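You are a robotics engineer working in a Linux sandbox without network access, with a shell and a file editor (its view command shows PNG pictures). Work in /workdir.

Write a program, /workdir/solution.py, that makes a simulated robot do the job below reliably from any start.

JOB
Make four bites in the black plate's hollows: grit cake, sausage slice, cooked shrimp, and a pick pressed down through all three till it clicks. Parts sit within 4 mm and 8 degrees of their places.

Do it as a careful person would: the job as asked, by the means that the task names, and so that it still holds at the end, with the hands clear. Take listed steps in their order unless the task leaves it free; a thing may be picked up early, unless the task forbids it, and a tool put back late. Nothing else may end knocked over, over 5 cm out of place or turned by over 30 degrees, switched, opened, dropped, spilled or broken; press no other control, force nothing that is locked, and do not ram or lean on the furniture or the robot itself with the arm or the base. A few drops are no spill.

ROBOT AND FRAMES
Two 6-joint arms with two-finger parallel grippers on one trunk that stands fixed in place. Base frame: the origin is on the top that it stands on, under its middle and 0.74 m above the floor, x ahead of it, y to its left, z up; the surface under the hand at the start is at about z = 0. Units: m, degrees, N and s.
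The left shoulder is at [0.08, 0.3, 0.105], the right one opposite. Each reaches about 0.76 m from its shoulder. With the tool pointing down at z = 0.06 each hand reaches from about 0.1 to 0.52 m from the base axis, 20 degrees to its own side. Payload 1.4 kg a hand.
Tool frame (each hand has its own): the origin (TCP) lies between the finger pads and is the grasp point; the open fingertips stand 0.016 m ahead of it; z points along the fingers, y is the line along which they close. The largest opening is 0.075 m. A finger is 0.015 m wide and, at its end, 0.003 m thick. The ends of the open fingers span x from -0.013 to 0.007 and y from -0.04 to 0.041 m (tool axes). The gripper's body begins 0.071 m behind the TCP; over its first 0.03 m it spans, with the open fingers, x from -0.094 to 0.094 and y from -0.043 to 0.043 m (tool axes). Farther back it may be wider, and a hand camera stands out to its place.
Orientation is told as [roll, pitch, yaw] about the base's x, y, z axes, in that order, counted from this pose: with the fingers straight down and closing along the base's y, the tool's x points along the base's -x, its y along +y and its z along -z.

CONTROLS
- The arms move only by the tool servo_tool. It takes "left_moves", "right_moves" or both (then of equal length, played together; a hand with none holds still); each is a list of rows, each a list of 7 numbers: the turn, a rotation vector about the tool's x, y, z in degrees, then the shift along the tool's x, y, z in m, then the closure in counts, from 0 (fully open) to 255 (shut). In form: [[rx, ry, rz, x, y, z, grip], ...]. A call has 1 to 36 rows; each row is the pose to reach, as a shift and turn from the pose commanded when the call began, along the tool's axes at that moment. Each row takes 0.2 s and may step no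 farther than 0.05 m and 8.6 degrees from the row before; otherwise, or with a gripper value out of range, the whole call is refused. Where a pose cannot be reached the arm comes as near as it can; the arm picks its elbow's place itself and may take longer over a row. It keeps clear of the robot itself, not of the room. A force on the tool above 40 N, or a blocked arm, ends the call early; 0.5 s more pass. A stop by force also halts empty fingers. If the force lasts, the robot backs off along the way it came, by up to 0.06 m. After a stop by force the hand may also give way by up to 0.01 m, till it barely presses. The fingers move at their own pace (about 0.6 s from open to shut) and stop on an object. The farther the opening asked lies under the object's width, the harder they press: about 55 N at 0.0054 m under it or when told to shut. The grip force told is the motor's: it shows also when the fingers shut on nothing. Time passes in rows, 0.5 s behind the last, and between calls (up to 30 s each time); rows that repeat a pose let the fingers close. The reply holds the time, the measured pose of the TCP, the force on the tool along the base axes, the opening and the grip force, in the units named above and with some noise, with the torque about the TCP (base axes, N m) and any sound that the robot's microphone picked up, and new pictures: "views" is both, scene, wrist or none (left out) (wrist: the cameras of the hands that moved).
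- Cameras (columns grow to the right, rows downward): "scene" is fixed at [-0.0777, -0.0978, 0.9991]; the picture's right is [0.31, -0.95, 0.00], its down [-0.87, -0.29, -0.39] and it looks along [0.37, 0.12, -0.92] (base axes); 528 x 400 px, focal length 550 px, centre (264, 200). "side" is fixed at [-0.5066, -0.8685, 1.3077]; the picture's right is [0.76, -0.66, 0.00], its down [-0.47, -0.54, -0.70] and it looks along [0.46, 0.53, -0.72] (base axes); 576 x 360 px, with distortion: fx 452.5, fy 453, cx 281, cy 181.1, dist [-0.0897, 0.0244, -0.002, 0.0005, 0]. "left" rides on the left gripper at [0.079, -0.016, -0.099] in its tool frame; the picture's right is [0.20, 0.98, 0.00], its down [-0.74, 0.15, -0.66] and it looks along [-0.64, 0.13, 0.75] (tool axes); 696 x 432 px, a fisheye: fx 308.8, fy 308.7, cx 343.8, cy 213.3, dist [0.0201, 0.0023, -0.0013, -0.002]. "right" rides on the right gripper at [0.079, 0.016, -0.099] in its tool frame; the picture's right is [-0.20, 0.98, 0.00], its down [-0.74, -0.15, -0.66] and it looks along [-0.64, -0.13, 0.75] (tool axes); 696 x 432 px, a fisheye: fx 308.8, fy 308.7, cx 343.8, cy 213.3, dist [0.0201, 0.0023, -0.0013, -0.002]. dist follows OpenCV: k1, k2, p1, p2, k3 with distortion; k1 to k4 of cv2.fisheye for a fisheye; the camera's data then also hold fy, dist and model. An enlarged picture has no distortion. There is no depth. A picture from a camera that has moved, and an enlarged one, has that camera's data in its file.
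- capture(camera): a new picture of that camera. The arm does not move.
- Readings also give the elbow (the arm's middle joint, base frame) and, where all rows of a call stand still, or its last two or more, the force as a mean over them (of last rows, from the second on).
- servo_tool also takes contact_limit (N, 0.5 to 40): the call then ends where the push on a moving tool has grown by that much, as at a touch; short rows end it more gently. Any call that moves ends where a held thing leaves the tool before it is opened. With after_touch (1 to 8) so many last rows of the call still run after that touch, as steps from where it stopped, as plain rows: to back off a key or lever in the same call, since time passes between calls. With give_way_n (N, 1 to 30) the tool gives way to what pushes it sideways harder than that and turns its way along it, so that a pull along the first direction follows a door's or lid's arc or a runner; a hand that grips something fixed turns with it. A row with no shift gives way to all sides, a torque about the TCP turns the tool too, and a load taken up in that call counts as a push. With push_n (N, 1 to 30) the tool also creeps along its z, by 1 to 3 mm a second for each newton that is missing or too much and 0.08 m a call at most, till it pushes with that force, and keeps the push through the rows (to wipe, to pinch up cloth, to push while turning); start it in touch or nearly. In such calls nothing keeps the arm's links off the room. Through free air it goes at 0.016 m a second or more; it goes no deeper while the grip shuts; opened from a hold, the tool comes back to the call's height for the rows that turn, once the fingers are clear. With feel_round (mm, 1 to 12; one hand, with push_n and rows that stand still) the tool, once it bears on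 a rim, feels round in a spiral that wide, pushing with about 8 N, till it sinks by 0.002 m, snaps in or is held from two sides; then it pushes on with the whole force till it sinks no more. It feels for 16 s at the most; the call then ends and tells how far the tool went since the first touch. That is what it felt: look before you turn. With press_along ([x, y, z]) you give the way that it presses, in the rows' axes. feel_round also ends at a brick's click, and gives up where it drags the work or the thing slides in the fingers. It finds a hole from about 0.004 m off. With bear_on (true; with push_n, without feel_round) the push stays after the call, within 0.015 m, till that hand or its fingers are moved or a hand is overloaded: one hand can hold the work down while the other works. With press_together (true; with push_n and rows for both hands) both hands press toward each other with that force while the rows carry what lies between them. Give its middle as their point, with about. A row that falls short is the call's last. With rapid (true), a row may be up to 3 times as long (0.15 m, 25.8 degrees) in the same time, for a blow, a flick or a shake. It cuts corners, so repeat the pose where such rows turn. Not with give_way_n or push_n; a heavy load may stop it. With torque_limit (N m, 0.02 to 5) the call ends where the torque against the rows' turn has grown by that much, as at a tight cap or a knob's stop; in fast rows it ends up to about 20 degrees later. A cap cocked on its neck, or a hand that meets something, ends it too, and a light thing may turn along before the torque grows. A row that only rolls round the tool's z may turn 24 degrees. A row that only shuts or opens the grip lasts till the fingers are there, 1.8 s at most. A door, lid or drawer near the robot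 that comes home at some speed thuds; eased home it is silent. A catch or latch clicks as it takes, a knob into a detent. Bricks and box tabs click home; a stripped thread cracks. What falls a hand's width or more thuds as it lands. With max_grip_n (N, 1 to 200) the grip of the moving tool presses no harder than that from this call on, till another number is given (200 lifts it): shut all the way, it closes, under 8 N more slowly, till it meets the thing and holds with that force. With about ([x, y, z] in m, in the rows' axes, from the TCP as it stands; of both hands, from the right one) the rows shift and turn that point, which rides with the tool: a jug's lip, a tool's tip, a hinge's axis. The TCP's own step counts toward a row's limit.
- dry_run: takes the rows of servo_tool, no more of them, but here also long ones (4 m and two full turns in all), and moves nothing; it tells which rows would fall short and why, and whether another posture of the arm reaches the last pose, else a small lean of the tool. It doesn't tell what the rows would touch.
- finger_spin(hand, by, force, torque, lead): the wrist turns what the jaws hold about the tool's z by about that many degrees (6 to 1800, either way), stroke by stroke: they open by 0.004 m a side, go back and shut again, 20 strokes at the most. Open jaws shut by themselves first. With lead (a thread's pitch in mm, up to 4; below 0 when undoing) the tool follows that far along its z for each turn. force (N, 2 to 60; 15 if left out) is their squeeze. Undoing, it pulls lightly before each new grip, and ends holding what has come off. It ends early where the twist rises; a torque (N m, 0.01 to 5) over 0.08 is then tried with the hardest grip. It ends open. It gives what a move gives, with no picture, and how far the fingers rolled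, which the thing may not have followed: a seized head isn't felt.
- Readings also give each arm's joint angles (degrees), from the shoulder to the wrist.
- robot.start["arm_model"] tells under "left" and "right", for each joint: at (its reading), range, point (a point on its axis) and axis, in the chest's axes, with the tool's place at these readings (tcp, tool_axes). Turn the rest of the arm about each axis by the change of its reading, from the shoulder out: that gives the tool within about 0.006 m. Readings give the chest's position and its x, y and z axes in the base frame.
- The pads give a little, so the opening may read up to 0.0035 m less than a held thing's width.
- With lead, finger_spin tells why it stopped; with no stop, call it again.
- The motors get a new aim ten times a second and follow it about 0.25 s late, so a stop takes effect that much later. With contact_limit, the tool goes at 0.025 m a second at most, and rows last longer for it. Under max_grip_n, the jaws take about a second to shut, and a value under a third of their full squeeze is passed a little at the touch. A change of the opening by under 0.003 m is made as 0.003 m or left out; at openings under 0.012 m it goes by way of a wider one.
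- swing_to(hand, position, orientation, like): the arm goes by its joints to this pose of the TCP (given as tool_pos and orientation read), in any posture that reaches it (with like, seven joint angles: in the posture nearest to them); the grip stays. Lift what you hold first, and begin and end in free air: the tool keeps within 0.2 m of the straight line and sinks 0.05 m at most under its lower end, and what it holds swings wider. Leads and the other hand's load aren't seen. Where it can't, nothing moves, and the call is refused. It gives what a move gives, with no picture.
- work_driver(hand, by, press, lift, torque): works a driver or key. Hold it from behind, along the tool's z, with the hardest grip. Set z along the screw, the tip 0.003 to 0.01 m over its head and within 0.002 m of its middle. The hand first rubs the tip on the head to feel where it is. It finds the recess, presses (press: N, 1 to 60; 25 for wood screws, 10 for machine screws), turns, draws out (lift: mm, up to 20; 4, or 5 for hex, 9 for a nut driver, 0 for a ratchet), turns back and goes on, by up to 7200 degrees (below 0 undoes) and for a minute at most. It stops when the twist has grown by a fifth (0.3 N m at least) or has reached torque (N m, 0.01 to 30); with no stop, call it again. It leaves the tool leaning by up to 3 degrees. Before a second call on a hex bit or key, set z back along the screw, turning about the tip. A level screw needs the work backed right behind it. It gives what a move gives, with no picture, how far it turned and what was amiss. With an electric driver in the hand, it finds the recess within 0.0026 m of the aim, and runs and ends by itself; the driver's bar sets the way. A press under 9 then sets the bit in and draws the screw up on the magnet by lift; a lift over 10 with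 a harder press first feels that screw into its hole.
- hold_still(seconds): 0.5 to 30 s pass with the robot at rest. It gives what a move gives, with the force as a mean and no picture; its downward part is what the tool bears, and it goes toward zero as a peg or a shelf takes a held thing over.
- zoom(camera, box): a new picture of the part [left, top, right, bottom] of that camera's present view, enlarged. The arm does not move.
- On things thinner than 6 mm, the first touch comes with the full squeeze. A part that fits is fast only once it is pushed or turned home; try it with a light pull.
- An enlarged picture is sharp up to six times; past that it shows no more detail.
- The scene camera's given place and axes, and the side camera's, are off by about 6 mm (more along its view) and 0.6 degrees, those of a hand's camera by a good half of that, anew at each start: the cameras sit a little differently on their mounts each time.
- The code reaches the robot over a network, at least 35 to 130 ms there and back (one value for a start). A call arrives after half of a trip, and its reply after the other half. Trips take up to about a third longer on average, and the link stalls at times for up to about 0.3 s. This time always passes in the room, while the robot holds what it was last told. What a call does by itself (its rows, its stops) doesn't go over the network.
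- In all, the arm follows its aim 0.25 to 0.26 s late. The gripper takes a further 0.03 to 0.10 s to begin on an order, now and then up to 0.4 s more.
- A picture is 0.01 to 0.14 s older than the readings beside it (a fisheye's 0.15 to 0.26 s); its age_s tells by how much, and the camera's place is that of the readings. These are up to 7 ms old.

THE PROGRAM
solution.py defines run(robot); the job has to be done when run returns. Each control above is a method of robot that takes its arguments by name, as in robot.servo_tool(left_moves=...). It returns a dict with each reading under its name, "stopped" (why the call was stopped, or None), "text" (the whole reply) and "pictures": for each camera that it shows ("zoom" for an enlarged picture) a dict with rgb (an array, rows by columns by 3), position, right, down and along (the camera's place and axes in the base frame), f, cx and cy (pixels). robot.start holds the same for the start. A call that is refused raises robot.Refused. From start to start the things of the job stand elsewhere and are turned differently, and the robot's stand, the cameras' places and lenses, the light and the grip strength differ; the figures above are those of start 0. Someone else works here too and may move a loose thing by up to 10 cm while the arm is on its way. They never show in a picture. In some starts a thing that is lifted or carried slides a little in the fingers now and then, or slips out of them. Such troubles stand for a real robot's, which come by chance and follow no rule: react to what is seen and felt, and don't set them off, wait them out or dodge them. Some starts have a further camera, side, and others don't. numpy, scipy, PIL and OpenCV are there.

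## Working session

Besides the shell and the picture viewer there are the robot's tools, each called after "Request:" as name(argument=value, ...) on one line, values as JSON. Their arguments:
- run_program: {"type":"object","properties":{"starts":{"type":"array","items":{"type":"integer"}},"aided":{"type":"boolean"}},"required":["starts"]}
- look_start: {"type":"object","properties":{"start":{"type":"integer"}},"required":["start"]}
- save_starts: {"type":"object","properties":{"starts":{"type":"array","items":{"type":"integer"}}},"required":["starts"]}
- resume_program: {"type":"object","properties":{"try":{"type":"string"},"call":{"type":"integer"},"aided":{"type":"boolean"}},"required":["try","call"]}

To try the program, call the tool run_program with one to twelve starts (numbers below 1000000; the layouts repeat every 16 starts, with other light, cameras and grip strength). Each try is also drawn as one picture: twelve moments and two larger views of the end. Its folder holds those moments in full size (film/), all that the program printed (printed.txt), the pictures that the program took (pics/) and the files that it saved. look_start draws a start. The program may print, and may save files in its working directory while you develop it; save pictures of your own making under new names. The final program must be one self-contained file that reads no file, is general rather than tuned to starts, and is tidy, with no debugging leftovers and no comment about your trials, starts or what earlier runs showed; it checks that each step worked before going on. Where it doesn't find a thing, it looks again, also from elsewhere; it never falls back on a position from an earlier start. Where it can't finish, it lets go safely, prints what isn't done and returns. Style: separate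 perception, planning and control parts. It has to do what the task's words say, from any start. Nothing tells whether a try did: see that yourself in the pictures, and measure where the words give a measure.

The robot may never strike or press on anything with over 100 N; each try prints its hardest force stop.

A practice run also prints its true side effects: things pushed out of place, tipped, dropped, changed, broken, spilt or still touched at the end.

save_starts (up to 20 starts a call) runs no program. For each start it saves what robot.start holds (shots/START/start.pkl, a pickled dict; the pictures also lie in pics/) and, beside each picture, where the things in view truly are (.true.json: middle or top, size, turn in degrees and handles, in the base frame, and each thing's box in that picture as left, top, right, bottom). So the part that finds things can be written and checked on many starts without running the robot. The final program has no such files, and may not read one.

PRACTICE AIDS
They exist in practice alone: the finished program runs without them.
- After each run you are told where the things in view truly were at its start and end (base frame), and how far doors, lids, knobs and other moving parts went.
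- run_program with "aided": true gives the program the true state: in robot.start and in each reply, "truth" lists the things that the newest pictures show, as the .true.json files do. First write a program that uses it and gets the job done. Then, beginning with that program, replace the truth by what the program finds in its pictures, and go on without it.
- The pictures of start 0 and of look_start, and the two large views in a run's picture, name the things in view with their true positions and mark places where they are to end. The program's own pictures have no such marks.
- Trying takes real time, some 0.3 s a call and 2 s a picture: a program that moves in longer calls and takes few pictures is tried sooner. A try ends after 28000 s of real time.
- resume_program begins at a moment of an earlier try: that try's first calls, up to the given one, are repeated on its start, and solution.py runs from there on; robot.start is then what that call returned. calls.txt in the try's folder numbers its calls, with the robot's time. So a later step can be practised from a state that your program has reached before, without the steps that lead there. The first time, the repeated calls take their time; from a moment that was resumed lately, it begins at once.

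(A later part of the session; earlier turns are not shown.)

```bash
cd /workdir && sed -n '340,400p;416,512p' runs/042_start12/trace.txt | grep -v aim-read | cut -c1-150; ls runs/042_start12
```

```text
583 861   measure shri [0.426 -0.006 0.004] d [0.8 0.5 -0.2 0.1] sup 0.84 cand 0.90 vs true [0.8 0.3 -0.2] tilt 0 yaw 0
583 861 LEFT LOOSE shrimp 3 [58.9 169.2 3.8] -222.9
585 864   settle [-0.2 0.8 -0.9 0.4 0.1 0.0] calls 1
586 866   settle [-0.1 -0.0 -0.1 0.3 0.1 0.1] calls 1
588 870   shut 0.0391 4.0 N
592 874   held shri d(tool) [-0.2 -0.3 0.3 0.3 1.4 0.5] sup 0.69 tilt 1.5 grip 3.4 vs true [1.2 -0.3 -2.1] tilt 0 yaw -1
595 880   held shri d(tool) [0.4 -0.0 -0.5 -0.2 -0.1 -0.0] sup 0.74 tilt 0.3 grip 4.1 vs true [-0.7 -0.9 1.0] tilt 1 yaw 0
595 880   plate d [-0.7 -1.2 0.0 -0.0 0.0 -0.1] sup 0.80
595 880   measure saus [0.252 -0.049 0.027] d [0.8 0.6 -0.0 0.0] sup 0.78 cand 0.00 vs true [0.3 1.3 -0.0] tilt 0
597 884   settle [0.4 -0.5 0.5 0.1 0.1 -0.0] calls 2
598 886   settle [-0.2 0.2 0.0 0.0 0.0 -0.2] calls 1
602 891   plate d [0.3 0.3 -0.4 -0.0 0.0 0.0] sup 0.81
602 891   measure shri [0.251 -0.048 0.037] d [-0.1 -0.9 0.1 -0.0] sup 0.58 cand 0.00 vs true [-0.8 0.4 0.1] tilt 0 yaw -0
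602 891 PLACED shrimp 3 [0.7 -0.6 37.0] -0.0
602 891 MOVE shrimp left [0.430 0.150 0.004] -> 1 cost 0.9 lean 15
606 898   measure shri [0.432 0.151 0.004] d [1.7 0.5 0.1 0.7] sup 0.85 cand 0.89 vs true [-1.7 1.8 0.2] tilt 0 yaw 0
606 898 LEFT LOOSE shrimp 1 [84.6 258.8 4.2] -52.8
608 900   settle [-0.2 0.8 -1.4 -0.2 -0.0 0.1] calls 1
609 902   settle [-0.4 -0.3 -0.4 -0.1 -0.0 0.0] calls 1
611 906   shut 0.0389 4.1 N
615 910   held shri d(tool) [0.1 0.3 0.6 -0.1 0.4 -0.4] sup 0.64 tilt 1.1 grip 4.3 vs true [-1.0 2.9 0.5] tilt 1 yaw -0
618 915   held shri d(tool) [0.3 0.1 0.1 0.2 -0.6 0.4] sup 0.62 tilt 0.5 grip 3.7 vs true [-1.7 1.7 -0.8] tilt 0 yaw -1
618 915   plate d [0.0 0.9 0.1 0.0 0.0 -0.0] sup 0.76
618 915   measure saus [0.168 0.084 0.027] d [-0.0 -0.7 -0.0 -0.0] sup 0.86 cand 0.00 vs true [0.3 -0.8 -0.0] tilt 0
619 918   settle [-0.3 0.1 0.6 -0.0 0.1 0.0] calls 1
620 920   settle [0.2 -0.2 0.1 -0.1 -0.1 0.1] calls 1
624 924   plate d [0.6 -0.2 -0.1 0.0 0.0 0.1] sup 0.76
624 924   measure shri [0.167 0.084 0.037] d [-1.6 -0.8 0.1 0.2] sup 0.84 cand 0.00 vs true [-0.9 -0.9 0.1] tilt 0 yaw 0
624 924 PLACED shrimp 1 [-0.2 -1.7 37.0] 0.2
624 924 MOVE pick right [0.440 -0.183 0.005] -> 2 cost 0.8 lean 15
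630 940   measure pick [0.441 -0.183 0.005] d [1.0 0.0 0.3 0.0] sup 0.91 cand 0.91 vs true [25.2 40.6 0.5] tilt 3
630 940 LEFT LOOSE pick 2 [293.9 87.7 5.5] 
632 943   settle [0.0 -0.4 -0.0 0.1 0.1 0.1] calls 1
633 945   settle [-0.2 -0.5 0.8 0.1 0.1 0.0] calls 1
635 948   shut 0.0127 33.2 N
639 953   held pick d(tool) [1.4 0.8 0.1 -0.5 1.4 0.1] sup 0.90 tilt 1.0 grip 32.7 vs true [23.7 41.6 56.9] tilt 3
642 957   held pick d(tool) [0.8 -0.6 0.9 0.3 0.5 -0.1] sup 0.91 tilt 0.8 grip 32.9 vs true [156.8 -2.7 51.5] tilt 0
642 957   plate d [1.1 0.0 -0.0 -0.0 0.0 -0.2] sup 0.85
642 957   measure shri [0.210 0.019 0.037] d [-0.5 -0.2 0.1 -0.7] sup 0.80 cand 0.00 vs true [-0.4 -0.9 0.1] tilt 0 yaw -0
644 961   settle [0.1 -0.3 -0.4 -0.3 -0.1 0.3] calls 2
646 965   settle [0.3 -0.4 1.0 -0.1 -0.1 -0.2] calls 2
649 969   before press [-0.2 0.4 6.8 0.3 -0.0 0.2]
652 973   press True [-0.3 -2.3 0.2 -0.2 0.3 -0.3] calls 3
652 973 PLACED pick 2 [-0.4 -0.1 11.0] 
655 978 MOVE pick right [0.348 -0.184 0.005] -> 1 cost 0.8 lean 15
659 986   measure pick [0.349 -0.185 0.005] d [0.4 -0.4 0.2 -0.0] sup 0.91 cand 0.91 vs true [0.6 1.3 0.4] tilt 3
659 986 LEFT LOOSE pick 1 [323.8 8.8 5.4] 
661 988   settle [-0.6 0.3 -1.1 -0.1 -0.0 0.2] calls 1
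663 992   settle [-0.5 -0.1 0.7 -0.2 -0.2 0.1] calls 2
665 996   shut 0.0127 32.8 N
669 1000   held pick d(tool) [-2.4 1.2 0.3 -1.0 -1.9 0.3] sup 0.91 tilt 2.3 grip 32.8 vs true [-2.1 1.6 0.6] tilt 2
672 1004   held pick d(tool) [0.6 0.1 0.0 -0.1 0.7 0.0] sup 0.91 tilt 0.6 grip 32.9 vs true [-0.6 -1.3 0.5] tilt 1
672 1004   plate d [-1.2 -0.0 0.3 0.0 0.0 0.2] sup 0.84
672 1004   measure shri [0.166 0.084 0.037] d [-0.3 -0.2 0.1 0.4] sup 0.85 cand 0.00 vs true [-1.0 -1.2 0.1] tilt 0 yaw 1
677 1015   settle [0.1 -0.7 -0.4 -0.1 0.1 -0.1] calls 5
679 1019   settle [-0.2 0.0 -1.1 -0.2 0.0 -0.2] calls 2
682 1023   before press [0.9 -0.9 4.9 -0.1 0.1 -0.0]
685 1027   press True [-1.1 -1.0 0.4 -0.0 0.1 0.1] calls 3
685 1027 PLACED pick 1 [0.7 -0.4 11.0] 
688 1033 MOVE pick right [0.394 -0.184 0.005] -> 3 cost 0.9 lean 15
692 1038   measure pick [0.395 -0.184 0.005] d [1.3 -0.7 0.2 -0.0] sup 0.90 cand 0.91 vs true [1.5 1.9 0.1] tilt 3
715 1074 NOWAY the shrimp of bite 4 has moved
718 1079   held pick d(tool) [-0.4 0.0 0.2 -0.2 -0.3 0.1] sup 0.90 tilt 0.4 grip 32.6 vs true [-0.8 1.0 -0.3] tilt 0
720 1083   settle [0.6 -0.1 0.3 -0.2 -0.2 -0.1] calls 2
722 1087   settle [0.1 -0.4 0.6 -0.2 -0.1 -0.2] calls 2
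729 1096   measure pick [0.396 -0.177 0.005] d [1.8 6.3 0.2 -0.0] sup 0.90 cand 0.00 vs true [-2.5 3.3 1.5] tilt 8
729 1096 MOVE shrimp left [0.252 -0.052 0.037] -> 3 cost 0.6 lean 0
736 1112   plate d [-2.4 -0.6 -0.9 0.0 0.0 0.1] sup 0.85
736 1112   measure shri [0.251 -0.052 0.036] d [0.5 0.4 0.1 1.4] sup 0.75 cand 0.84 vs true [-1.0 -0.0 0.2] tilt 0 yaw -0
736 1112 LEFT LOOSE shrimp 3 [4.5 -2.3 37.0] -2.2
738 1115   settle [-0.1 0.9 -1.3 0.1 0.1 -0.3] calls 1
739 1117   settle [0.5 0.2 -0.3 -0.0 0.1 0.0] calls 1
741 1121   shut 0.0389 4.9 N
745 1125   held shri d(tool) [1.1 -0.3 -0.5 -0.2 -0.2 0.6] sup 0.73 tilt 0.2 grip 3.5 vs true [-2.0 1.1 1.4] tilt 0 yaw 0
748 1127   held shri d(tool) [0.3 -0.1 -0.4 -0.2 0.5 0.2] sup 0.71 tilt 0.8 grip 4.1 vs true [-1.6 1.5 0.8] tilt 0 yaw -0
748 1127   plate d [0.0 0.6 -0.0 0.0 0.0 0.0] sup 0.86
748 1127   measure saus [0.252 -0.052 0.026] d [0.8 -3.6 -0.0 -0.0] sup 0.79 cand 0.00 vs true [-0.0 0.4 -0.0] tilt 0
748 1127 LEFT LOOSE sausage slice 3 [5.4 -1.8 27.0] 
748 1127 NOWAY the sausage slice of bite 4 has moved
751 1129   held shri d(tool) [0.2 -0.0 -0.2 -0.1 0.4 -0.5] sup 0.68 tilt 0.3 grip 4.0 vs true [-1.8 0.7 1.2] tilt 0 yaw -1
757 1142   settle [-0.3 0.3 0.0 0.0 0.1 -0.1] calls 6
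758 1144   settle [-0.0 -0.3 -0.8 -0.1 0.3 0.1] calls 1
762 1148   plate d [-0.2 -0.4 0.1 0.0 0.0 0.0] sup 0.85
762 1148   measure shri [0.250 -0.053 0.036] d [-0.9 -0.1 0.1 -0.2] sup 0.73 cand 0.00 vs true [-1.2 0.1 0.2] tilt 0 yaw -0
762 1148 MOVE shrimp left [0.250 -0.053 0.036] -> [0.204 0.255 0.000] cost 1.4 lean 7
766 1159   plate d [1.1 0.3 1.1 0.0 -0.0 0.0] sup 0.82
766 1159   measure shri [0.251 -0.053 0.037] d [0.1 0.1 0.1 1.0] sup 0.85 cand 0.00 vs true [-1.2 0.1 0.1] tilt 0 yaw 1
768 1162   settle [-0.2 0.9 -1.4 0.4 0.0 -0.1] calls 1
769 1164   settle [0.7 -0.0 0.3 -0.1 -0.1 0.1] calls 1
771 1168   shut 0.0387 4.2 N
775 1172   held shri d(tool) [0.2 0.1 0.6 0.1 0.7 0.9] sup 0.62 tilt 0.4 grip 4.5 vs true [-1.7 0.2 -0.7] tilt 0 yaw 0
778 1176   held shri d(tool) [0.1 0.2 -0.2 0.2 0.3 0.6] sup 0.62 tilt 0.3 grip 4.1 vs true [-1.2 -0.5 0.5] tilt 1 yaw -1
780 1180   settle [0.0 -0.2 0.4 -0.2 -0.2 0.2] calls 2
782 1184   settle [-0.7 0.3 0.3 -0.2 -0.0 0.1] calls 2
786 1189   measure shri [0.204 0.254 0.001] d [1.0 -0.5 0.8 0.8] sup 0.79 cand 0.00 vs true [-2.0 -0.7 0.6] tilt 0 yaw -0
786 1189 MOVE sausage slice left [0.253 -0.052 0.027] -> 3 cost 0.7 lean 7
790 1195   plate d [0.2 -0.2 -1.0 0.0 0.0 -0.1] sup 0.84
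790 1195   measure saus [0.253 -0.053 0.026] d [0.1 -0.1 -0.1 0.0] sup 0.87 cand 0.79 vs true [0.1 0.4 -0.1] tilt 0
790 1195 LEFT LOOSE sausage slice 3 [5.5 -1.9 27.0] 
792 1197   settle [0.2 -0.0 0.0 0.1 0.2 0.0] calls 1
793 1199   settle [-0.6 -0.1 -0.4 0.4 -0.1 -0.2] calls 1
795 1203   shut 0.0398 5.8 N
799 1207   held saus d(tool) [-0.0 0.0 -0.2 0.0 0.0 -0.0] sup 0.91 tilt 0.2 grip 5.8 vs true [-0.8 0.5 0.7] tilt 0
802 1209   held saus d(tool) [-0.0 -0.1 -0.0 0.0 0.0 -0.0] sup 0.91 tilt 0.7 grip 4.9 vs true [-0.7 0.3 1.4] tilt 1
802 1209   plate d [0.3 0.5 0.7 0.0 -0.0 0.2] sup 0.80
802 1209   measure grit [0.249 -0.047 0.007] d [-2.8 0.6 0.1 0.0] sup 0.84 cand 0.00 vs true [-0.8 -0.3 0.1] tilt 0
803 1212   settle [0.4 -0.4 -0.6 0.0 0.0 -0.1] calls 1
804 1214   settle [0.4 -0.5 -0.2 0.0 0.1 0.0] calls 1
808 1218   plate d [-0.2 -0.0 -0.8 0.0 0.0 -0.2] sup 0.85
808 1218   measure saus [0.252 -0.047 0.026] d [0.4 0.4 -0.1 -0.0] sup 0.85 cand 0.00 vs true [-0.9 -0.1 -0.1] tilt 0
808 1218 PLACED sausage slice 3 [0.3 0.3 27.0] 
808 1218 MOVE shrimp left [0.204 0.254 0.001] -> 3 cost 0.7 lean 7
812 1223   measure shri [0.204 0.254 0.001] d [-0.4 -0.2 0.3 0.2] sup 0.78 cand 0.00 vs true [-2.1 -1.7 1.9] tilt 0 yaw -0
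812 1223 LEFT LOOSE shrimp 3 [-280.1 120.0 1.9] -20.1
814 1226   settle [0.4 0.2 -0.0 0.1 -0.3 -0.4] calls 1
815 1228   settle [-0.9 0.4 -0.5 -0.2 -0.0 -0.1] calls 1
817 1232   shut 0.0387 4.6 N
821 1236   held shri d(tool) [-0.1 0.3 0.3 0.2 0.7 1.0] sup 0.65 tilt 0.6 grip 4.4 vs true [-1.6 -1.6 2.4] tilt 0 yaw -0
824 1240   held shri d(tool) [-0.0 -0.2 0.2 -0.1 0.0 -0.8] sup 0.64 tilt 0.5 grip 4.6 vs true [-1.2 -0.1 0.7] tilt 1 yaw 1
824 1240   plate d [-0.4 0.1 0.4 0.0 0.0 -0.1] sup 0.78
824 1240   measure saus [0.252 -0.047 0.027] d [0.3 0.2 -0.0 0.0] sup 0.88 cand 0.00 vs true [-0.9 0.3 -0.0] tilt 0
825 1242   settle [0.3 0.6 -0.7 0.3 -0.0 0.2] calls 1
826 1244   settle [0.1 0.7 0.2 0.2 0.0 -0.1] calls 1
830 1249   plate d [0.0 0.1 0.9 0.0 0.0 0.2] sup 0.83
830 1249   measure shri [0.251 -0.047 0.038] d [-0.5 -0.6 0.1 0.5] sup 0.86 cand 0.00 vs true [-0.4 -0.3 0.1] tilt 0 yaw 0
830 1249 PLACED shrimp 3 [0.2 -0.6 37.0] 0.5
830 1249 MOVE pick left [0.396 -0.177 0.005] -> 3 cost 1.2 lean 35
834 1256   measure pick [0.400 -0.177 0.005] d [3.9 0.1 -0.1 0.0] sup 0.86 cand 0.00 vs true [0.8 6.8 0.8] tilt 8
834 1256 LEFT LOOSE pick 3 [189.5 56.4 4.8] 
837 1261   settle [-1.0 -0.3 -1.4 0.2 -0.1 -0.1] calls 2
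838 1263   settle [0.1 -0.1 -0.2 0.3 -0.2 -0.1] calls 1
840 1266   shut 0.0127 33.3 N
844 1271   held pick d(tool) [-0.4 1.4 1.3 -1.3 -0.6 0.9] sup 0.91 tilt 2.4 grip 32.6 vs true [7.6 10.0 1.5] tilt 2
847 1275   held pick d(tool) [-0.1 -0.1 -0.1 0.0 0.2 -0.0] sup 0.89 tilt 0.5 grip 32.3 vs true [0.0 0.8 -0.4] tilt 0
847 1275   plate d [0.5 -0.1 -1.0 0.0 0.0 0.0] sup 0.73
847 1275   measure shri [0.252 -0.047 0.036] d [0.3 -0.0 0.0 -1.6] sup 0.77 cand 0.00 vs true [-0.3 0.0 0.0] tilt 0 yaw -1
850 1281   settle [0.0 -0.5 0.6 -0.2 -0.1 -0.0] calls 3
854 1289   settle [-0.2 -0.4 -0.2 0.1 0.0 0.1] calls 4
856 1292 NOWAY the pick did not go home
859 1296   held pick d(tool) [-0.0 -0.5 0.4 0.3 0.0 -0.2] sup 0.91 tilt 0.4 grip 32.9 vs true [-0.4 0.4 0.8] tilt 1
859 1296   plate d [-0.5 -0.1 -0.5 0.0 0.0 0.1] sup 0.79
859 1296   measure shri [0.251 -0.047 0.036] d [-0.0 -0.4 0.1 -0.9] sup 0.73 cand 0.00 vs true [-1.0 0.1 0.1] tilt 0 yaw -0
861 1300   settle [0.1 -0.6 1.4 -0.3 -0.0 0.2] calls 2
864 1306   settle [-0.0 -0.1 0.1 0.1 -0.0 0.1] calls 3
867 1311 NOWAY the pick did not go home
870 1317   held pick d(tool) [-0.4 -0.1 0.4 0.1 -0.3 -0.1] sup 0.91 tilt 0.4 grip 32.3 vs true [0.4 -1.2 0.9] tilt 1
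870 1317   plate d [-0.0 -1.3 0.7 -0.0 -0.0 -0.1] sup 0.71
870 1317   measure shri [0.250 -0.047 0.037] d [-0.7 1.2 0.1 -1.2] sup 0.79 cand 0.00 vs true [-1.9 -0.2 0.1] tilt 0 yaw -1
871 1319   settle [-0.6 -0.2 1.4 -0.1 0.2 0.1] calls 1
877 1332   settle [-0.1 -0.2 -0.9 0.1 0.1 -0.3] calls 6
879 1335 NOWAY the pick did not go home
882 1340   held pick d(tool) [0.5 -0.2 -0.4 0.1 0.8 -0.1] sup 0.91 tilt 1.3 grip 32.6 vs true [-1.0 1.6 0.1] tilt 1
882 1340   plate d [0.7 1.4 -0.0 0.0 0.0 -0.0] sup 0.76
882 1340   measure shri [0.251 -0.047 0.037] d [-0.5 0.3 0.1 -0.9] sup 0.75 cand 0.00 vs true [-1.0 -0.5 0.1] tilt 0 yaw -0
883 1342   settle [0.1 0.1 0.1 -0.1 -0.1 -0.0] calls 1
886 1348   settle [-0.3 -0.0 0.0 0.0 0.1 0.1] calls 3
888 1351 NOWAY the pick did not go home
891 1354   held pick d(tool) [-0.3 -0.1 0.4 0.1 -0.2 -0.1] sup 0.91 tilt 0.7 grip 32.9 vs true [5.8 5.2 0.6] tilt 1
calls.txt
clutter21.png
clutter253.png
clutter391.png
clutter412.png
clutter444.png
clutter509.png
film
film.png
log.pkl
pics
printed.txt
solution.py
trace.txt
```

```bash
cd /workdir && for d in runs/03[2-9]_* runs/042_*; do [ -f $d/trace.txt ] && echo $d $(grep -c "press True" $d/trace.txt) $(grep -c "did not go home" $d/trace.txt); done | awk '$2+$3>0' | tr '\n' ';'; echo; grep "PLACED" runs/042_start12/trace.txt | cut -c1-80; grep -A3 -B12 "PLACED grit cake 3" runs/042_start12/trace.txt | cut -c1-150; grep -n "PICK\|pick" src/b0_shapes.py src/b5_measure.py
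```

```text
runs/032_start11 1 0;runs/032_start13 1 0;runs/032_start14 4 0;runs/032_start15 4 0;runs/032_start2 4 0;runs/032_start6 4 0;runs/032_start7 4 1;runs/032_start8 4 0;runs/032_start9 4 0;runs/042_start0 4 0;runs/042_start1 4 0;runs/042_start10 4 0;runs/042_start11 1 0;runs/042_start12 3 6;runs/042_start13 4 0;runs/042_start15 4 0;runs/042_start18 4 0;runs/042_start3 4 1;runs/042_start5 1 0;
125 190 PLACED grit cake 0 [1.0 -0.5 7.0] 
153 234 PLACED grit cake 1 [0.4 -0.4 7.0] 
177 272 PLACED grit cake 2 [-0.1 -0.2 7.0] 
208 322 PLACED grit cake 3 [0.8 -0.4 7.0] 
275 412 PLACED sausage slice 0 [-0.5 0.1 27.0] 
299 449 PLACED shrimp 0 [0.6 -1.4 37.0] -0.9
333 508 PLACED pick 0 [0.3 -0.2 11.0] 
369 566 PLACED sausage slice 1 [1.0 -0.4 27.0] 
476 711 PLACED sausage slice 2 [-0.7 -0.0 27.0] 
549 801 PLACED sausage slice 3 [1.9 -0.6 27.0] 
579 856 PLACED shrimp 2 [-0.2 0.0 37.0] 0.7
602 891 PLACED shrimp 3 [0.7 -0.6 37.0] -0.0
624 924 PLACED shrimp 1 [-0.2 -1.7 37.0] 0.2
652 973 PLACED pick 2 [-0.4 -0.1 11.0] 
685 1027 PLACED pick 1 [0.7 -0.4 11.0] 
808 1218 PLACED sausage slice 3 [0.3 0.3 27.0] 
830 1249 PLACED shrimp 3 [0.2 -0.6 37.0] 0.5
184 282 LEFT LOOSE grit cake 3 [-164.0 506.0 4.3] 
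186 285   settle [0.1 0.1 0.1 -0.1 -0.2 -0.0] calls 1
187 287   settle [0.8 0.1 0.7 -0.1 -0.2 0.3] calls 1
189 290   shut 0.0466 2.9 N
193 294   held grit d(tool) [1.6 0.4 1.7 0.0 0.0 -0.0] sup 0.81 tilt 0.1 grip 3.2 vs true [3.7 6.4 4.2] tilt 0
196 301   held grit d(tool) [0.2 0.0 0.2 0.0 0.0 -0.0] sup 0.89 tilt 1.0 grip 2.1 vs true [1.4 2.5 -0.0] tilt 1
196 301   plate d [2.1 0.6 0.4 0.0 -0.0 -0.2] sup 0.66
201 311   settle [0.5 0.1 0.1 0.1 -0.3 0.2] calls 5
204 317   settle [0.4 0.6 0.8 0.0 -0.1 -0.2] calls 3
208 322   plate d [-0.1 -0.1 0.1 0.0 -0.0 0.1] sup 0.73
208 322   measure grit [0.250 -0.046 0.007] d [-2.5 0.3 -0.1 0.0] sup 0.79 cand 0.00 vs true [-1.2 0.2 -0.1] tilt 0
208 322   measure grit [0.246 -0.043 0.010] d [5.0 -2.7 -0.2 -0.0] sup 0.56 cand 0.79 vs true [-6.1 -1.6 3.3] tilt 0
208 322 PLACED grit cake 3 [0.8 -0.4 7.0] 
208 322 MOVE sausage slice left [0.510 0.366 -0.000] -> 0 cost 0.2 lean 7
212 330   measure saus [0.514 0.367 0.001] d [3.9 0.8 1.0 0.0] sup 0.88 cand 0.91 vs true [-1.0 2.4 1.0] tilt 0
212 330 LEFT LOOSE sausage slice 0 [23.4 441.1 1.0] 
src/b0_shapes.py:106:    PICK: Shape([lathe([(0.004, 0.060), (0.007, 0.064), (0.007, 0.074), (0.004, 0.078)])], (2, 0, 0), 0.001),
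src/b0_shapes.py:109:PICK_SHAFT = lathe([(0.0004, 0), (0.002, 0.009), (0.002, 0.061)])
src/b0_shapes.py:111:HELD_SHAPES = {**SHAPES, PICK: Shape([*SHAPES[PICK].pieces, PICK_SHAFT], [(2, 0, 0), (-1, 2.5, 0)], 0.001, span=(-1, 0.067)),
src/b5_measure.py:25:    turns = np.array({SHRIMP: (0.5, 1, 6), PICK: (1.5, 4, 0.01)}.get(part.kind, (0.01,) * 3)) * DEG
src/b5_measure.py:27:    if part.kind is PICK:
```

```bash
cd /workdir && cat src/b0_shapes.py src/b5_measure.py src/b3_fit.py
```

```text
class Shape:
    """A thing as convex pieces, each given by points, and the rims of its dark holes.

    colour weighs redness, yellowness and lightness so that the thing, or each piece, stands out by about 1.
    Only the part of the outline within the span of heights is looked for.
    """

    def __init__(self, pieces, colour, step, rims=(), span=(-1, 1)):
        self.pieces, self.step, self.rims, self.span = pieces, step, rims, span
        self.colours = np.broadcast_to(colour, (len(pieces), 3))

    def edges(self, view, pose):
        """Points on its edges in its own frame, the outward normals in the picture and the colour inside."""
        eye = origin(inverse(pose) @ view.pose)
        ahead = np.vstack(self.pieces).mean(0) - eye
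        aside = np.cross(ahead, np.eye(3)[abs(ahead).argmin()])
        axes = np.array([aside, np.cross(ahead, aside), ahead])

        def flat(points):
            local = (points - eye) @ unit(axes).T
            return local[:, :2] / local[:, 2:]

        hulls = [piece[cv2.convexHull(np.float32(flat(piece) * 1e3), returnPoints=False)[:, 0]] for piece in self.pieces]
        walks = [self.walk(hull) for hull in hulls]
        points, tangents = np.concatenate(walks, axis=1)
        colours = np.repeat(self.colours, [len(walk[0]) for walk in walks], axis=0)
        free, spots = (points[:, 2] > self.span[0]) & (points[:, 2] < self.span[1]), flat(points)
        for hull in map(flat, hulls):
            sides, offsets = np.roll(hull, -1, 0) - hull, spots[:, None] - hull
            depth = (sides[:, 0] * offsets[..., 1] - sides[:, 1] * offsets[..., 0]) / np.linalg.norm(sides, axis=1)
            free &= depth.min(1) < 1e-5
        points, tangents, colours = points[free], tangents[free], colours[free]
        for rim, least, most in self.rims:
            outward = unit(rim - rim.mean(0))
            facing = np.sum(outward * unit(eye - rim), axis=1)
            shown = (facing > least) & (facing < most)
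            points, tangents = np.vstack([points, rim[shown]]), np.vstack([tangents, np.cross(outward[shown], UP)])
        along = view.project(apply(pose, points + 1e-4 * tangents)) - view.project(apply(pose, points))
        normals = unit(along[:, ::-1] * [1, -1])
        return points, normals, np.vstack([colours, np.tile(DARK, (len(points) - len(colours), 1))])

    def walk(self, corners):
        """Evenly spaced points round a closed line, and its direction at each."""
        sides = np.roll(corners, -1, 0) - corners
        lengths = np.linalg.norm(sides, axis=1)
        marks = np.arange(self.step / 2, lengths.sum(), self.step)
        side = np.searchsorted(np.cumsum(lengths), marks)
        tangents = sides[side] / lengths[side, None]
        return corners[side] + (marks - np.cumsum(lengths)[side] + lengths[side])[:, None] * tangents, tangents

    def squashed(self, direction, share):
        """The same, only that share as wide in one direction."""
        shape = copy.copy(self)
        shape.pieces = [piece - (1 - share) * np.outer((piece - SHRIMP_MIDDLE) @ direction, direction) for piece in self.pieces]
        return shape

    def solid(self, pose):
        return [apply(pose, piece) for piece in self.pieces]


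def lathe(profile, squash=1.0):
    """Points on a round body, from pairs of radius and height."""
    return np.vstack([ring(*pair) for pair in profile]) * [1, squash, 1]


def ball(x, y, z, radius):
    return lathe([(radius * np.cos(angle), radius * np.sin(angle)) for angle in np.linspace(-70, 70, 8) * DEG])[::3] + [x, y, z]


def plate_body():
    half = PLATE_SIZE[:2] / 2 - PLATE_CORNER
    body = lathe([(PLATE_CORNER, 0), (PLATE_CORNER, 0.011), (PLATE_CORNER - 0.001, PLATE_SIZE[2])])
    return np.vstack([body + [x * half[0], y * half[1], 0] for x in (-1, 1) for y in (-1, 1)])


def fingers(opening):
    """Both fingers in the tool's frame."""
    finger = FINGER + [0, opening / 2, 0]
    return Shape([piece * [1, side, 1] for piece in (finger[:7], finger[4:]) for side in (-1, 1)], DARK, 0.001)


DARK = np.array([0, 0, -4.0])
FINGER = 1e-3 * np.array([
    [5.4, 0, 15.8], [5.6, 2.8, 16.6], [-5.1, 0, 15.9], [-17.8, 0, 1.8], [5.9, 7.7, -11.4], [5.5, 0.8, -10.9],
    [-29.5, 0.9, -10.4], [6.2, 22.3, -46.9], [3, 26.7, -53.2], [-52.8, 1.8, -46.8], [5.6, 3.7, -55.9], [-25.5, 29, -66]])
# A shrimp is a row of balls (x, y, z, radius) round its curl, which opens towards x, and a flat tail fan.
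SHRIMP_BALLS = 1e-3 * np.array([
    [10.3, 10.0, 7.4, 7.3], [4.9, 13.0, 7.2, 8.2], [-1.0, 13.5, 7.0, 8.6], [-6.2, 11.8, 6.8, 8.9], [-10.4, 8.7, 6.6, 8.3],
    [-12.9, 4.3, 6.4, 7.7], [-13.8, -0.6, 6.1, 7.1], [-12.8, -5.6, 5.5, 6.4], [-9.9, -9.8, 5.0, 5.7], [-5.5, -12.8, 4.5, 5.0],
    [-0.2, -13.9, 3.9, 4.2], [5.4, -12.7, 3.4, 3.4]])
SHRIMP_FAN = 1e-3 * np.array([[7.4, -17.9, 2.2], [9.2, -9.4, 2.1], [20.6, -9.3, 2.1], [21, -15.6, 2.7], [18.8, -19.9, 2.8], [13.6, -25, 2]])

CARD_SHAPE = Shape([np.array([[up * np.sin(CARD_LEAN), side * CARD_WIDTH / 2, up * np.cos(CARD_LEAN)]
                              for up in (0, CARD_LENGTH) for side in (-1, 1)])], (-2, -4, 1), 0.005)
PLATE_OUTLINE = Shape([plate_body()], (-3, -3, 0), 0.004)
PLATE_SHAPE = Shape([plate_body()], (-3, -3, 0), 0.003, [
    rim for hollow in HOLLOWS
    for rim in ((ring(0.0295, 0.012) + hollow, -0.15, 1), (ring(0.0279, 0.0107) + hollow, -1, -0.3))], (0.01, 1))
SHAPES = {
    CAKE: Shape([lathe([(0.025, 0), (0.0262, 0.003), (0.0262, 0.017), (0.025, 0.020)])], (-1, 4, 0), 0.0015, [(ring(HOLE_RADIUS, CAKE.height), -1, 1)]),
    SAUSAGE: Shape([lathe([(0.021, 0.0088), (0.0205, 0.010)])], (3, 0, 0), 0.0015, [(ring(HOLE_RADIUS, SAUSAGE.height), -1, 1)]),
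    SHRIMP: Shape([np.vstack([ball(*first), ball(*second)]) for first, second in zip(SHRIMP_BALLS, SHRIMP_BALLS[1:])]
                  + [SHRIMP_FAN], (3, 2, 0), 0.0015),
    PICK: Shape([lathe([(0.004, 0.060), (0.007, 0.064), (0.007, 0.074), (0.004, 0.078)])], (2, 0, 0), 0.001),
}
SHRIMP_ON_SLICE = Shape(SHAPES[SHRIMP].pieces, (2, 0, 2), 0.0015)
PICK_SHAFT = lathe([(0.0004, 0), (0.002, 0.009), (0.002, 0.061)])
# The grip squashes the outline of a cake or slice, so only its hole counts while it is held.
HELD_SHAPES = {**SHAPES, PICK: Shape([*SHAPES[PICK].pieces, PICK_SHAFT], [(2, 0, 0), (-1, 2.5, 0)], 0.001, span=(-1, 0.067)),
               **{kind: Shape(SHAPES[kind].pieces, DARK, 0.01, SHAPES[kind].rims, (0, 0)) for kind in (CAKE, SAUSAGE)}}


SURE, VERY_SURE = 0.5, 0.75  # the share of its edges that must be met for a thing that is expected, and for a new one


def trial_turns(kind, most=24):
    return np.arange(-most, most + 1, 8) * DEG if kind is SHRIMP else (0.0,)


def measure_part(view, part, reach, height_doubt=0.001, most_turn=24):
    """A part that stands within reach of where it is expected. Its score is the share of its edges that were met."""
    shape = SHRIMP_ON_SLICE if part.kind is SHRIMP and origin(part.pose)[2] > 0.03 else SHAPES[part.kind]
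    pose = search(view, shape, part.pose, reach, trial_turns(part.kind, most_turn))[0]
    fit = refine(view, shape, pose, spread(0.01, height_doubt, 0.1, 20 if part.kind is SHRIMP else 0.01))
    return Part(part.kind, level(origin(fit.pose), heading(fit.pose)), fit.support)


def measure_held(view, part, tool, opening):
    """A part in the fingers, which may have slid and turned between the pads."""
    shape, across, upward = HELD_SHAPES[part.kind], tool[:3, 1], part.pose[:3, 2]
    if part.kind is SHRIMP:
        shape = shape.squashed(across @ part.pose[:3, :3], np.clip(opening / SHRIMP_WIDTH, 0.8, 1))
    axes = np.column_stack([np.cross(across, upward), across, upward])
    lever = apply(tool, PAD_POINT) - origin(part.pose)
    turns = np.array({SHRIMP: (0.5, 1, 6), PICK: (1.5, 4, 0.01)}.get(part.kind, (0.01,) * 3)) * DEG
    freedom = np.block([[axes, np.cross(lever, axes.T).T], [0 * axes, axes]]) * [0.0007, 0.0007, 0.002, *turns]
    if part.kind is PICK:
        starts, reaches = shifted(part.pose, np.outer([0, -0.004, -0.008], upward)), (24, 16, 10, 6, 4, 3, 3)
    else:
        starts, reaches = [part.pose, search(view, shape, part.pose, 0.01, trial_turns(part.kind))[0]], (10, 6, 4, 3, 3)
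    fit = best_fit(refine(view, shape, start, freedom @ freedom.T, reaches, part.pose) for start in starts)
    return Part(part.kind, fit.pose, fit.support)


def measure_plate(view, plate):
    """The plate in a hand's view, near where it is expected."""
    pose = search(view, PLATE_SHAPE, plate, 0.012)[0]
    return refine(view, PLATE_SHAPE, pose, spread(0.004, 0.0015, 0.1, 1))


def solids(parts):
    return [piece for part in parts for piece in HELD_SHAPES[part.kind].solid(part.pose)]


def is_among(part, others):
    return any(apart(part.pose, other.pose) < 0.02 for other in others)


# A measured pose, how uncertain it is, and the share of the thing's edges that were met.
Fit = namedtuple("Fit", "pose covariance support")


def find_edges(view, pixels, normals, colours, reach):
    """How far out along each normal the thing's colour ends, and how plainly."""
    smooth = np.clip(reach / 8, 1.0, 2.0)
    offsets = np.arange(-reach - 2.5 * smooth, reach + 2.5 * smooth, 0.5)
    spots = pixels[:, None] + offsets[:, None] * normals[:, None]
    profiles = np.sum(sample(view.colours, spots) * colours[:, None], -1)
    steps = -gaussian_filter1d(profiles, 2 * smooth, order=1, truncate=2.5) * 6 * smooth
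    best = np.argmax(np.nan_to_num(steps) * np.clip(1 - (offsets / (reach + 1)) ** 2 / 2, 0, 1) * (abs(offsets) <= reach), axis=1)
    each = np.arange(len(best))
    sharp = np.linalg.norm(gaussian_filter1d(sample(view.rgb, spots), 1.6, axis=1, order=1, truncate=2.5), axis=-1)
    peak = np.argmax(np.nan_to_num(sharp) * (abs(offsets - offsets[best, None]) <= 1.5), axis=1).clip(1, len(offsets) - 2)
    before, top, after = (sharp[each, peak + index] for index in (-1, 0, 1))
    between = np.clip(0.25 * (after - before) / np.maximum(2 * top - before - after, 1e-6), -0.25, 0.25)
    return offsets[peak] + between, np.nan_to_num(steps[each, best] + 0 * between)


def search(view, shape, pose, reach, turns=(0.0,)):
    """The pose, shifted within its level plane and turned, at which the shape's edges match best; and the match."""
    step = max(reach / 16, 0.001)
    marks = np.arange(-reach, reach + step / 2, step)
    shifts = np.array([(x, y, 0) for x in marks for y in marks if np.hypot(x, y) <= reach + step / 2])
    gap = max(0.7 * step * view.scale(origin(pose)), 2.0)
    best = -np.inf, pose
    for angle in turns:
        turned = nudged(pose, np.r_[0, 0, 0, angle * UP])
        points, normals, colours = (values[::2] for values in shape.edges(view, turned))
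        pixels = view.project(apply(turned, points) + shifts[:, None])
        steps = np.sum((sample(view.colours, pixels - gap * normals) - sample(view.colours, pixels + gap * normals)) * colours, -1)
        matches = np.nansum(np.tanh(1.5 * steps), axis=1) / (np.isfinite(steps).sum(1) + 0.25 * len(points))
        if matches.max() > best[0]:
            best = matches.max(), shifted(turned, shifts[matches.argmax()])
    return best[1], best[0]


def refine(view, shape, pose, doubt, reaches=(10, 6, 4, 3, 3), expected=None):
    """Fits the shape's edges to the picture's; doubt is the covariance of the expected pose."""
    expected, known = pose if expected is None else expected, np.linalg.inv(doubt)
    for reach in reaches:
        points, normals, colours = shape.edges(view, pose)
        pixels = view.project(apply(pose, points))
        offsets, strengths = find_edges(view, pixels, normals, colours, reach)
        met = strengths > 0.25
        moved = view.project(apply(nudged(pose, 1e-5 * np.eye(6)), points))
        motion = np.sum((moved - pixels) * normals, -1).T[met] / 1e-5
        noise, step = max(reach / 4, 1.0), np.zeros(6)
        for scale in (4, 2, 1, 1, 1):
            trust = 1 / (1 + ((offsets[met] - motion @ step) / (scale * noise)) ** 2) / (2 * noise) ** 2
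            information = motion.T @ (motion * trust[:, None]) + known
            step = np.linalg.solve(information, motion.T @ (trust * offsets[met]) + known @ difference(expected, pose))
        pose = nudged(pose, step)
    in_view = np.isfinite(sample(view.colours, pixels[:, None] + [[-5], [5]] * normals[:, None])).all((1, 2))
    support = np.sum(in_view[met] & (abs(offsets[met] - motion @ step) < 2.5)) / (in_view.sum() + min(0.1 * len(points), 12))
    return Fit(pose, np.linalg.inv(information), support)


def best_fit(fits):
    return max(fits, key=lambda fit: fit.support)


def spread(sideways, upright, tilt_by, turn_by):
    """A pose's covariance, from lengths and degrees."""
    return np.diag([sideways, sideways, upright, tilt_by * DEG, tilt_by * DEG, turn_by * DEG]) ** 2
```

```bash
cd /workdir && sed -n '850,860p' runs/042_start12/calls.txt | cut -c1-400; ls runs/042_start12/pics | tail -12; grep -B8 -A8 "did not go home" runs/042_start3/trace.txt runs/032_start7/trace.txt | grep -v aim-read | cut -c20-170; grep -h "before press" runs/042_*/trace.txt | awk '{print $5,$6,$7}' | tr '\n' ';'
```

```text
850 1281.0 s servo_tool
851 1283.0 s servo_tool
852 1285.0 s servo_tool
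853 1287.0 s servo_tool
854 1289.0 s servo_tool
855 1290.4 s servo_tool
856 1292.0 s servo_tool
857 1292.3 s dry_run
858 1295.9 s servo_tool
859 1296.2 s zoom
860 1298.4 s servo_tool
902_zoom.json
902_zoom.png
914_zoom.json
914_zoom.png
925_zoom.json
925_zoom.png
937_zoom.json
937_zoom.png
947_zoom.json
947_zoom.png
952_zoom.json
952_zoom.png
ce.txt-532 632   settle [-0.6 0.4 0.2 -0.4 -0.2 0.0] calls 4
ce.txt-534 635   shut 0.0128 35.6 N
ce.txt-538 639   held pick d(tool) [1.5 0.5 -0.1 -0.4 1.4 0.2] sup 0.91 tilt 1.7 grip 35.0 vs true [0.0 -1.0 1.3] tilt 3
ce.txt-541 644   held pick d(tool) [1.1 -0.1 -0.6 0.1 1.3 -0.0] sup 0.88 tilt 0.8 grip 34.5 vs true [-0.9 1.3 0.6] tilt 1
ce.txt-541 644   plate d [1.2 1.6 0.1 0.0 0.0 0.3] sup 0.84
ce.txt-541 644   measure shri [0.188 0.149 0.037] d [0.3 -0.9 0.1 1.8] sup 0.81 cand 0.00 vs true [0.3 -0.3 0.1] tilt 0 yaw 1
ce.txt-544 650   settle [-0.3 -0.0 -0.8 -0.1 0.2 -0.0] calls 3
ce.txt-549 660   settle [-0.1 0.1 -1.4 -0.1 -0.1 -0.1] calls 5
ce.txt:551 663 NOWAY the pick did not go home
ce.txt-554 666   held pick d(tool) [0.2 -0.2 0.4 0.1 0.2 -0.0] sup 0.91 tilt 0.6 grip 35.7 vs true [1.7 -0.2 0.8] tilt 0
ce.txt-554 666   plate d [-0.1 -1.0 0.2 0.0 -0.0 0.0] sup 0.80
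ce.txt-554 666   measure shri [0.188 0.149 0.037] d [0.3 -0.4 0.1 1.2] sup 0.86 cand 0.00 vs true [-0.2 -0.3 0.1] tilt 0 yaw 0
ce.txt-557 672   settle [-0.1 -0.5 -0.2 -0.1 0.0 0.1] calls 3
ce.txt-558 674   settle [-0.3 0.2 -0.4 0.2 0.2 -0.2] calls 1
ce.txt-561 678   before press [0.1 -0.2 7.3 -0.1 0.2 -0.0]
ce.txt-564 682   press True [-1.3 -1.5 0.1 -0.5 0.2 0.2] calls 3
ce.txt-564 682 PLACED pick 0 [-0.2 -1.1 11.0] 

ce.txt-207 311   settle [0.8 -0.1 0.5 0.0 -0.2 0.1] calls 1
ce.txt-209 314   shut 0.0128 33.7 N
ce.txt-211 317   held pick d(tool) [-0.0 0.9 -0.5 -1.0 0.4 0.7] sup 0.91 tilt 1.4 grip 33.8 vs true [-1.0 -0.3 0.6] tilt 2
ce.txt-214 320   held pick d(tool) [0.7 -0.1 -0.4 0.0 0.9 -0.0] sup 0.91 tilt 0.8 grip 33.7 vs true [0.4 -1.2 -0.1] tilt 1
ce.txt-214 320   plate d [0.2 -0.7 -0.6 -0.0 0.0 0.1] sup 0.81
ce.txt-214 320   measure shri [0.330 0.196 0.037] d [-0.1 -0.1 0.0 0.6] sup 0.86 cand 0.00 vs true [-0.8 -1.5 0.1] tilt 0 yaw 0
ce.txt-218 329   settle [0.6 -0.3 0.2 -0.2 0.0 -0.1] calls 4
ce.txt-220 333   settle [-0.4 -0.9 -5.2 -0.5 0.2 0.0] calls 2
ce.txt:221 335 NOWAY the pick did not go home
ce.txt-224 337   held pick d(tool) [-0.1 -0.3 0.1 0.1 0.1 -0.1] sup 0.91 tilt 0.7 grip 33.7 vs true [-0.8 -0.7 0.1] tilt 1
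ce.txt-224 337   plate d [-0.8 0.5 -0.5 0.0 0.0 -0.1] sup 0.80
ce.txt-224 337   measure shri [0.329 0.197 0.036] d [-0.0 -0.3 0.0 1.3] sup 0.81 cand 0.00 vs true [-0.6 -1.4 0.1] tilt 0 yaw 1
ce.txt-229 348   settle [-0.1 0.3 -0.7 -0.3 -0.1 -0.1] calls 5
ce.txt-230 350   settle [0.2 0.1 0.3 0.2 -0.1 0.1] calls 1
ce.txt-233 354   before press [-0.3 0.5 2.7 -0.5 0.3 -0.1]
ce.txt-236 358   press True [1.0 -0.7 0.4 0.2 0.1 -0.2] calls 3
ce.txt-236 358 PLACED pick 0 [-0.2 -0.6 11.0] 
[-0.7 0.1 2.6;[1.0 -0.2 5.9;[0.3 0.2 4.1;[-0.5 0.4 5.1;[-0.2 -0.7 5.1;[1.1 -0.7 6.0;[0.2 -0.1 5.3;[0.4 -1.1 4.7;[-0.4 0.2 3.1;[0.3 -0.0 8.0;[-0.3 -0.1 4.1;[-0.0 -0.8 5.4;[-0.9 0.3 6.1;[0.5 -0.4 6.2;[-0.2 0.4 6.8;[0.9 -0.9 4.9;[-0.2 0.5 6.3;[-0.2 -1.3 5.4;[-0.6 1.0 6.1;[0.3 -0.8 5.1;[-0.3 -0.2 4.6;[0.6 -0.2 5.2;[-0.9 0.6 6.7;[0.1 -0.8 1.3;[0.4 -0.2 7.2;[1.0 -0.3 6.1;[-0.6 -0.4 3.7;[-0.8 0.1 5.0;[0.1 -0.2 7.3;[-0.3 -0.6 5.0;[0.1 0.4 6.8;[0.2 0.2 7.3;[-0.7 -1.3 2.0;
```

```bash
cd /workdir && cp -r src tmp/src_ctx11a && cat src/b1_view.py | sed -n '75,133p' && cat dev/ed.py
```

```text
    red, green, blue = np.log(np.maximum(rgb, 0) + 4).transpose(2, 0, 1)
    return np.dstack([red - green, green - blue, np.log(rgb.mean(2).clip(0) + 4)])


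class TopView:
    """A level plane of a view as seen from straight above, in colours that count from the table's."""

    STEP = 0.0015
    CORNER, SIZE = np.array([-0.2, -0.75]), (600, 1000)

    def __init__(self, view, height, table=None):
        self.view, self.height = view, height
        rows, columns = np.mgrid[:self.SIZE[1], :self.SIZE[0]]
        self.points = self.place(np.dstack([columns, rows]))
        pixels = view.project(self.points)
        steep = (origin(view.pose) - self.points)[..., 2] > 0.3 * np.linalg.norm(origin(view.pose) - self.points, axis=-1)
        self.seen = steep & (sample(view.hidden, pixels, 1) == 0)
        colours = hues(sample(blur(view.rgb, 0.5), pixels, 0))
        middle = self.seen & (abs(self.points[..., 0] - 0.25) < 0.25)
        self.table = np.median(colours[middle], axis=0) if table is None else table
        self.red, self.yellow, self.light = ((colours - self.table) * self.seen[..., None]).transpose(2, 0, 1)

    def place(self, cells):
        return np.concatenate([self.CORNER + self.STEP * cells, np.full(cells.shape[:-1] + (1,), self.height)], -1)

    @classmethod
    def cells(cls, points):
        return (points[..., :2] - cls.CORNER) / cls.STEP

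    def bare(self):
        """Where the table itself shows."""
        odd = (abs(self.red) > 0.12) | (abs(self.yellow) > 0.14) | (self.light < -1.1)
        return self.seen & (cv2.morphologyEx(np.uint8(odd), cv2.MORPH_OPEN, np.ones((5, 5))) == 0)

    def response(self, image, reach, inside, outside, yaw=0.0, shrink=1):
        """Everywhere, the image's mean over a pattern's inside less that over its outside; both test x and y."""
        step = self.STEP * shrink
        y, x = np.mgrid[-int(reach / step):int(reach / step) + 1, -int(reach / step):int(reach / step) + 1] * step
        x, y = x * np.cos(yaw) + y * np.sin(yaw), y * np.cos(yaw) - x * np.sin(yaw)
        kernel = inside(x, y) / inside(x, y).sum() - outside(x, y) / outside(x, y).sum()
        small = cv2.resize(image.astype(np.float32), None, fx=1 / shrink, fy=1 / shrink, interpolation=cv2.INTER_AREA)
        return cv2.resize(cv2.filter2D(small, -1, kernel, borderType=cv2.BORDER_CONSTANT), self.SIZE)

    def disc_response(self, image, inside, outside):
        """The same for two rings, each given by its inner and outer radius."""
        def band(low, high):
            return lambda x, y: (np.hypot(x, y) >= low) & (np.hypot(x, y) <= high)
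        return self.response(image, max(*inside, *outside), band(*inside), band(*outside))

    def peaks(self, scores, least, spacing, yaws=(0.0,)):
        """Poses and scores of the local maxima, best first; scores holds one layer for each yaw."""
        best = np.max(scores, axis=0) * self.seen
        found = []
        while best.max() > least and len(found) < 12:
            row, column = np.unravel_index(best.argmax(), best.shape)
            yaw = yaws[np.argmax([layer[row, column] for layer in scores])]
            found.append((level(self.points[row, column], yaw), float(best[row, column])))
            cv2.circle(best, (int(column), int(row)), int(spacing / self.STEP), 0, -1)
        return found
def path(f): return f if '/' in f or f.endswith('.py') else f'/workdir/src/{f}.py'
def sub(f,a,b,n=1):
    f=path(f);s=open(f).read(); assert a in s,(f,a); open(f,'w').write(s.replace(a,b,n))
def between(f,a,b,new):
    f=path(f);s=open(f).read();i=s.index(a);j=s.index(b,i) if b else len(s);open(f,'w').write(s[:i]+new+s[j:])
```

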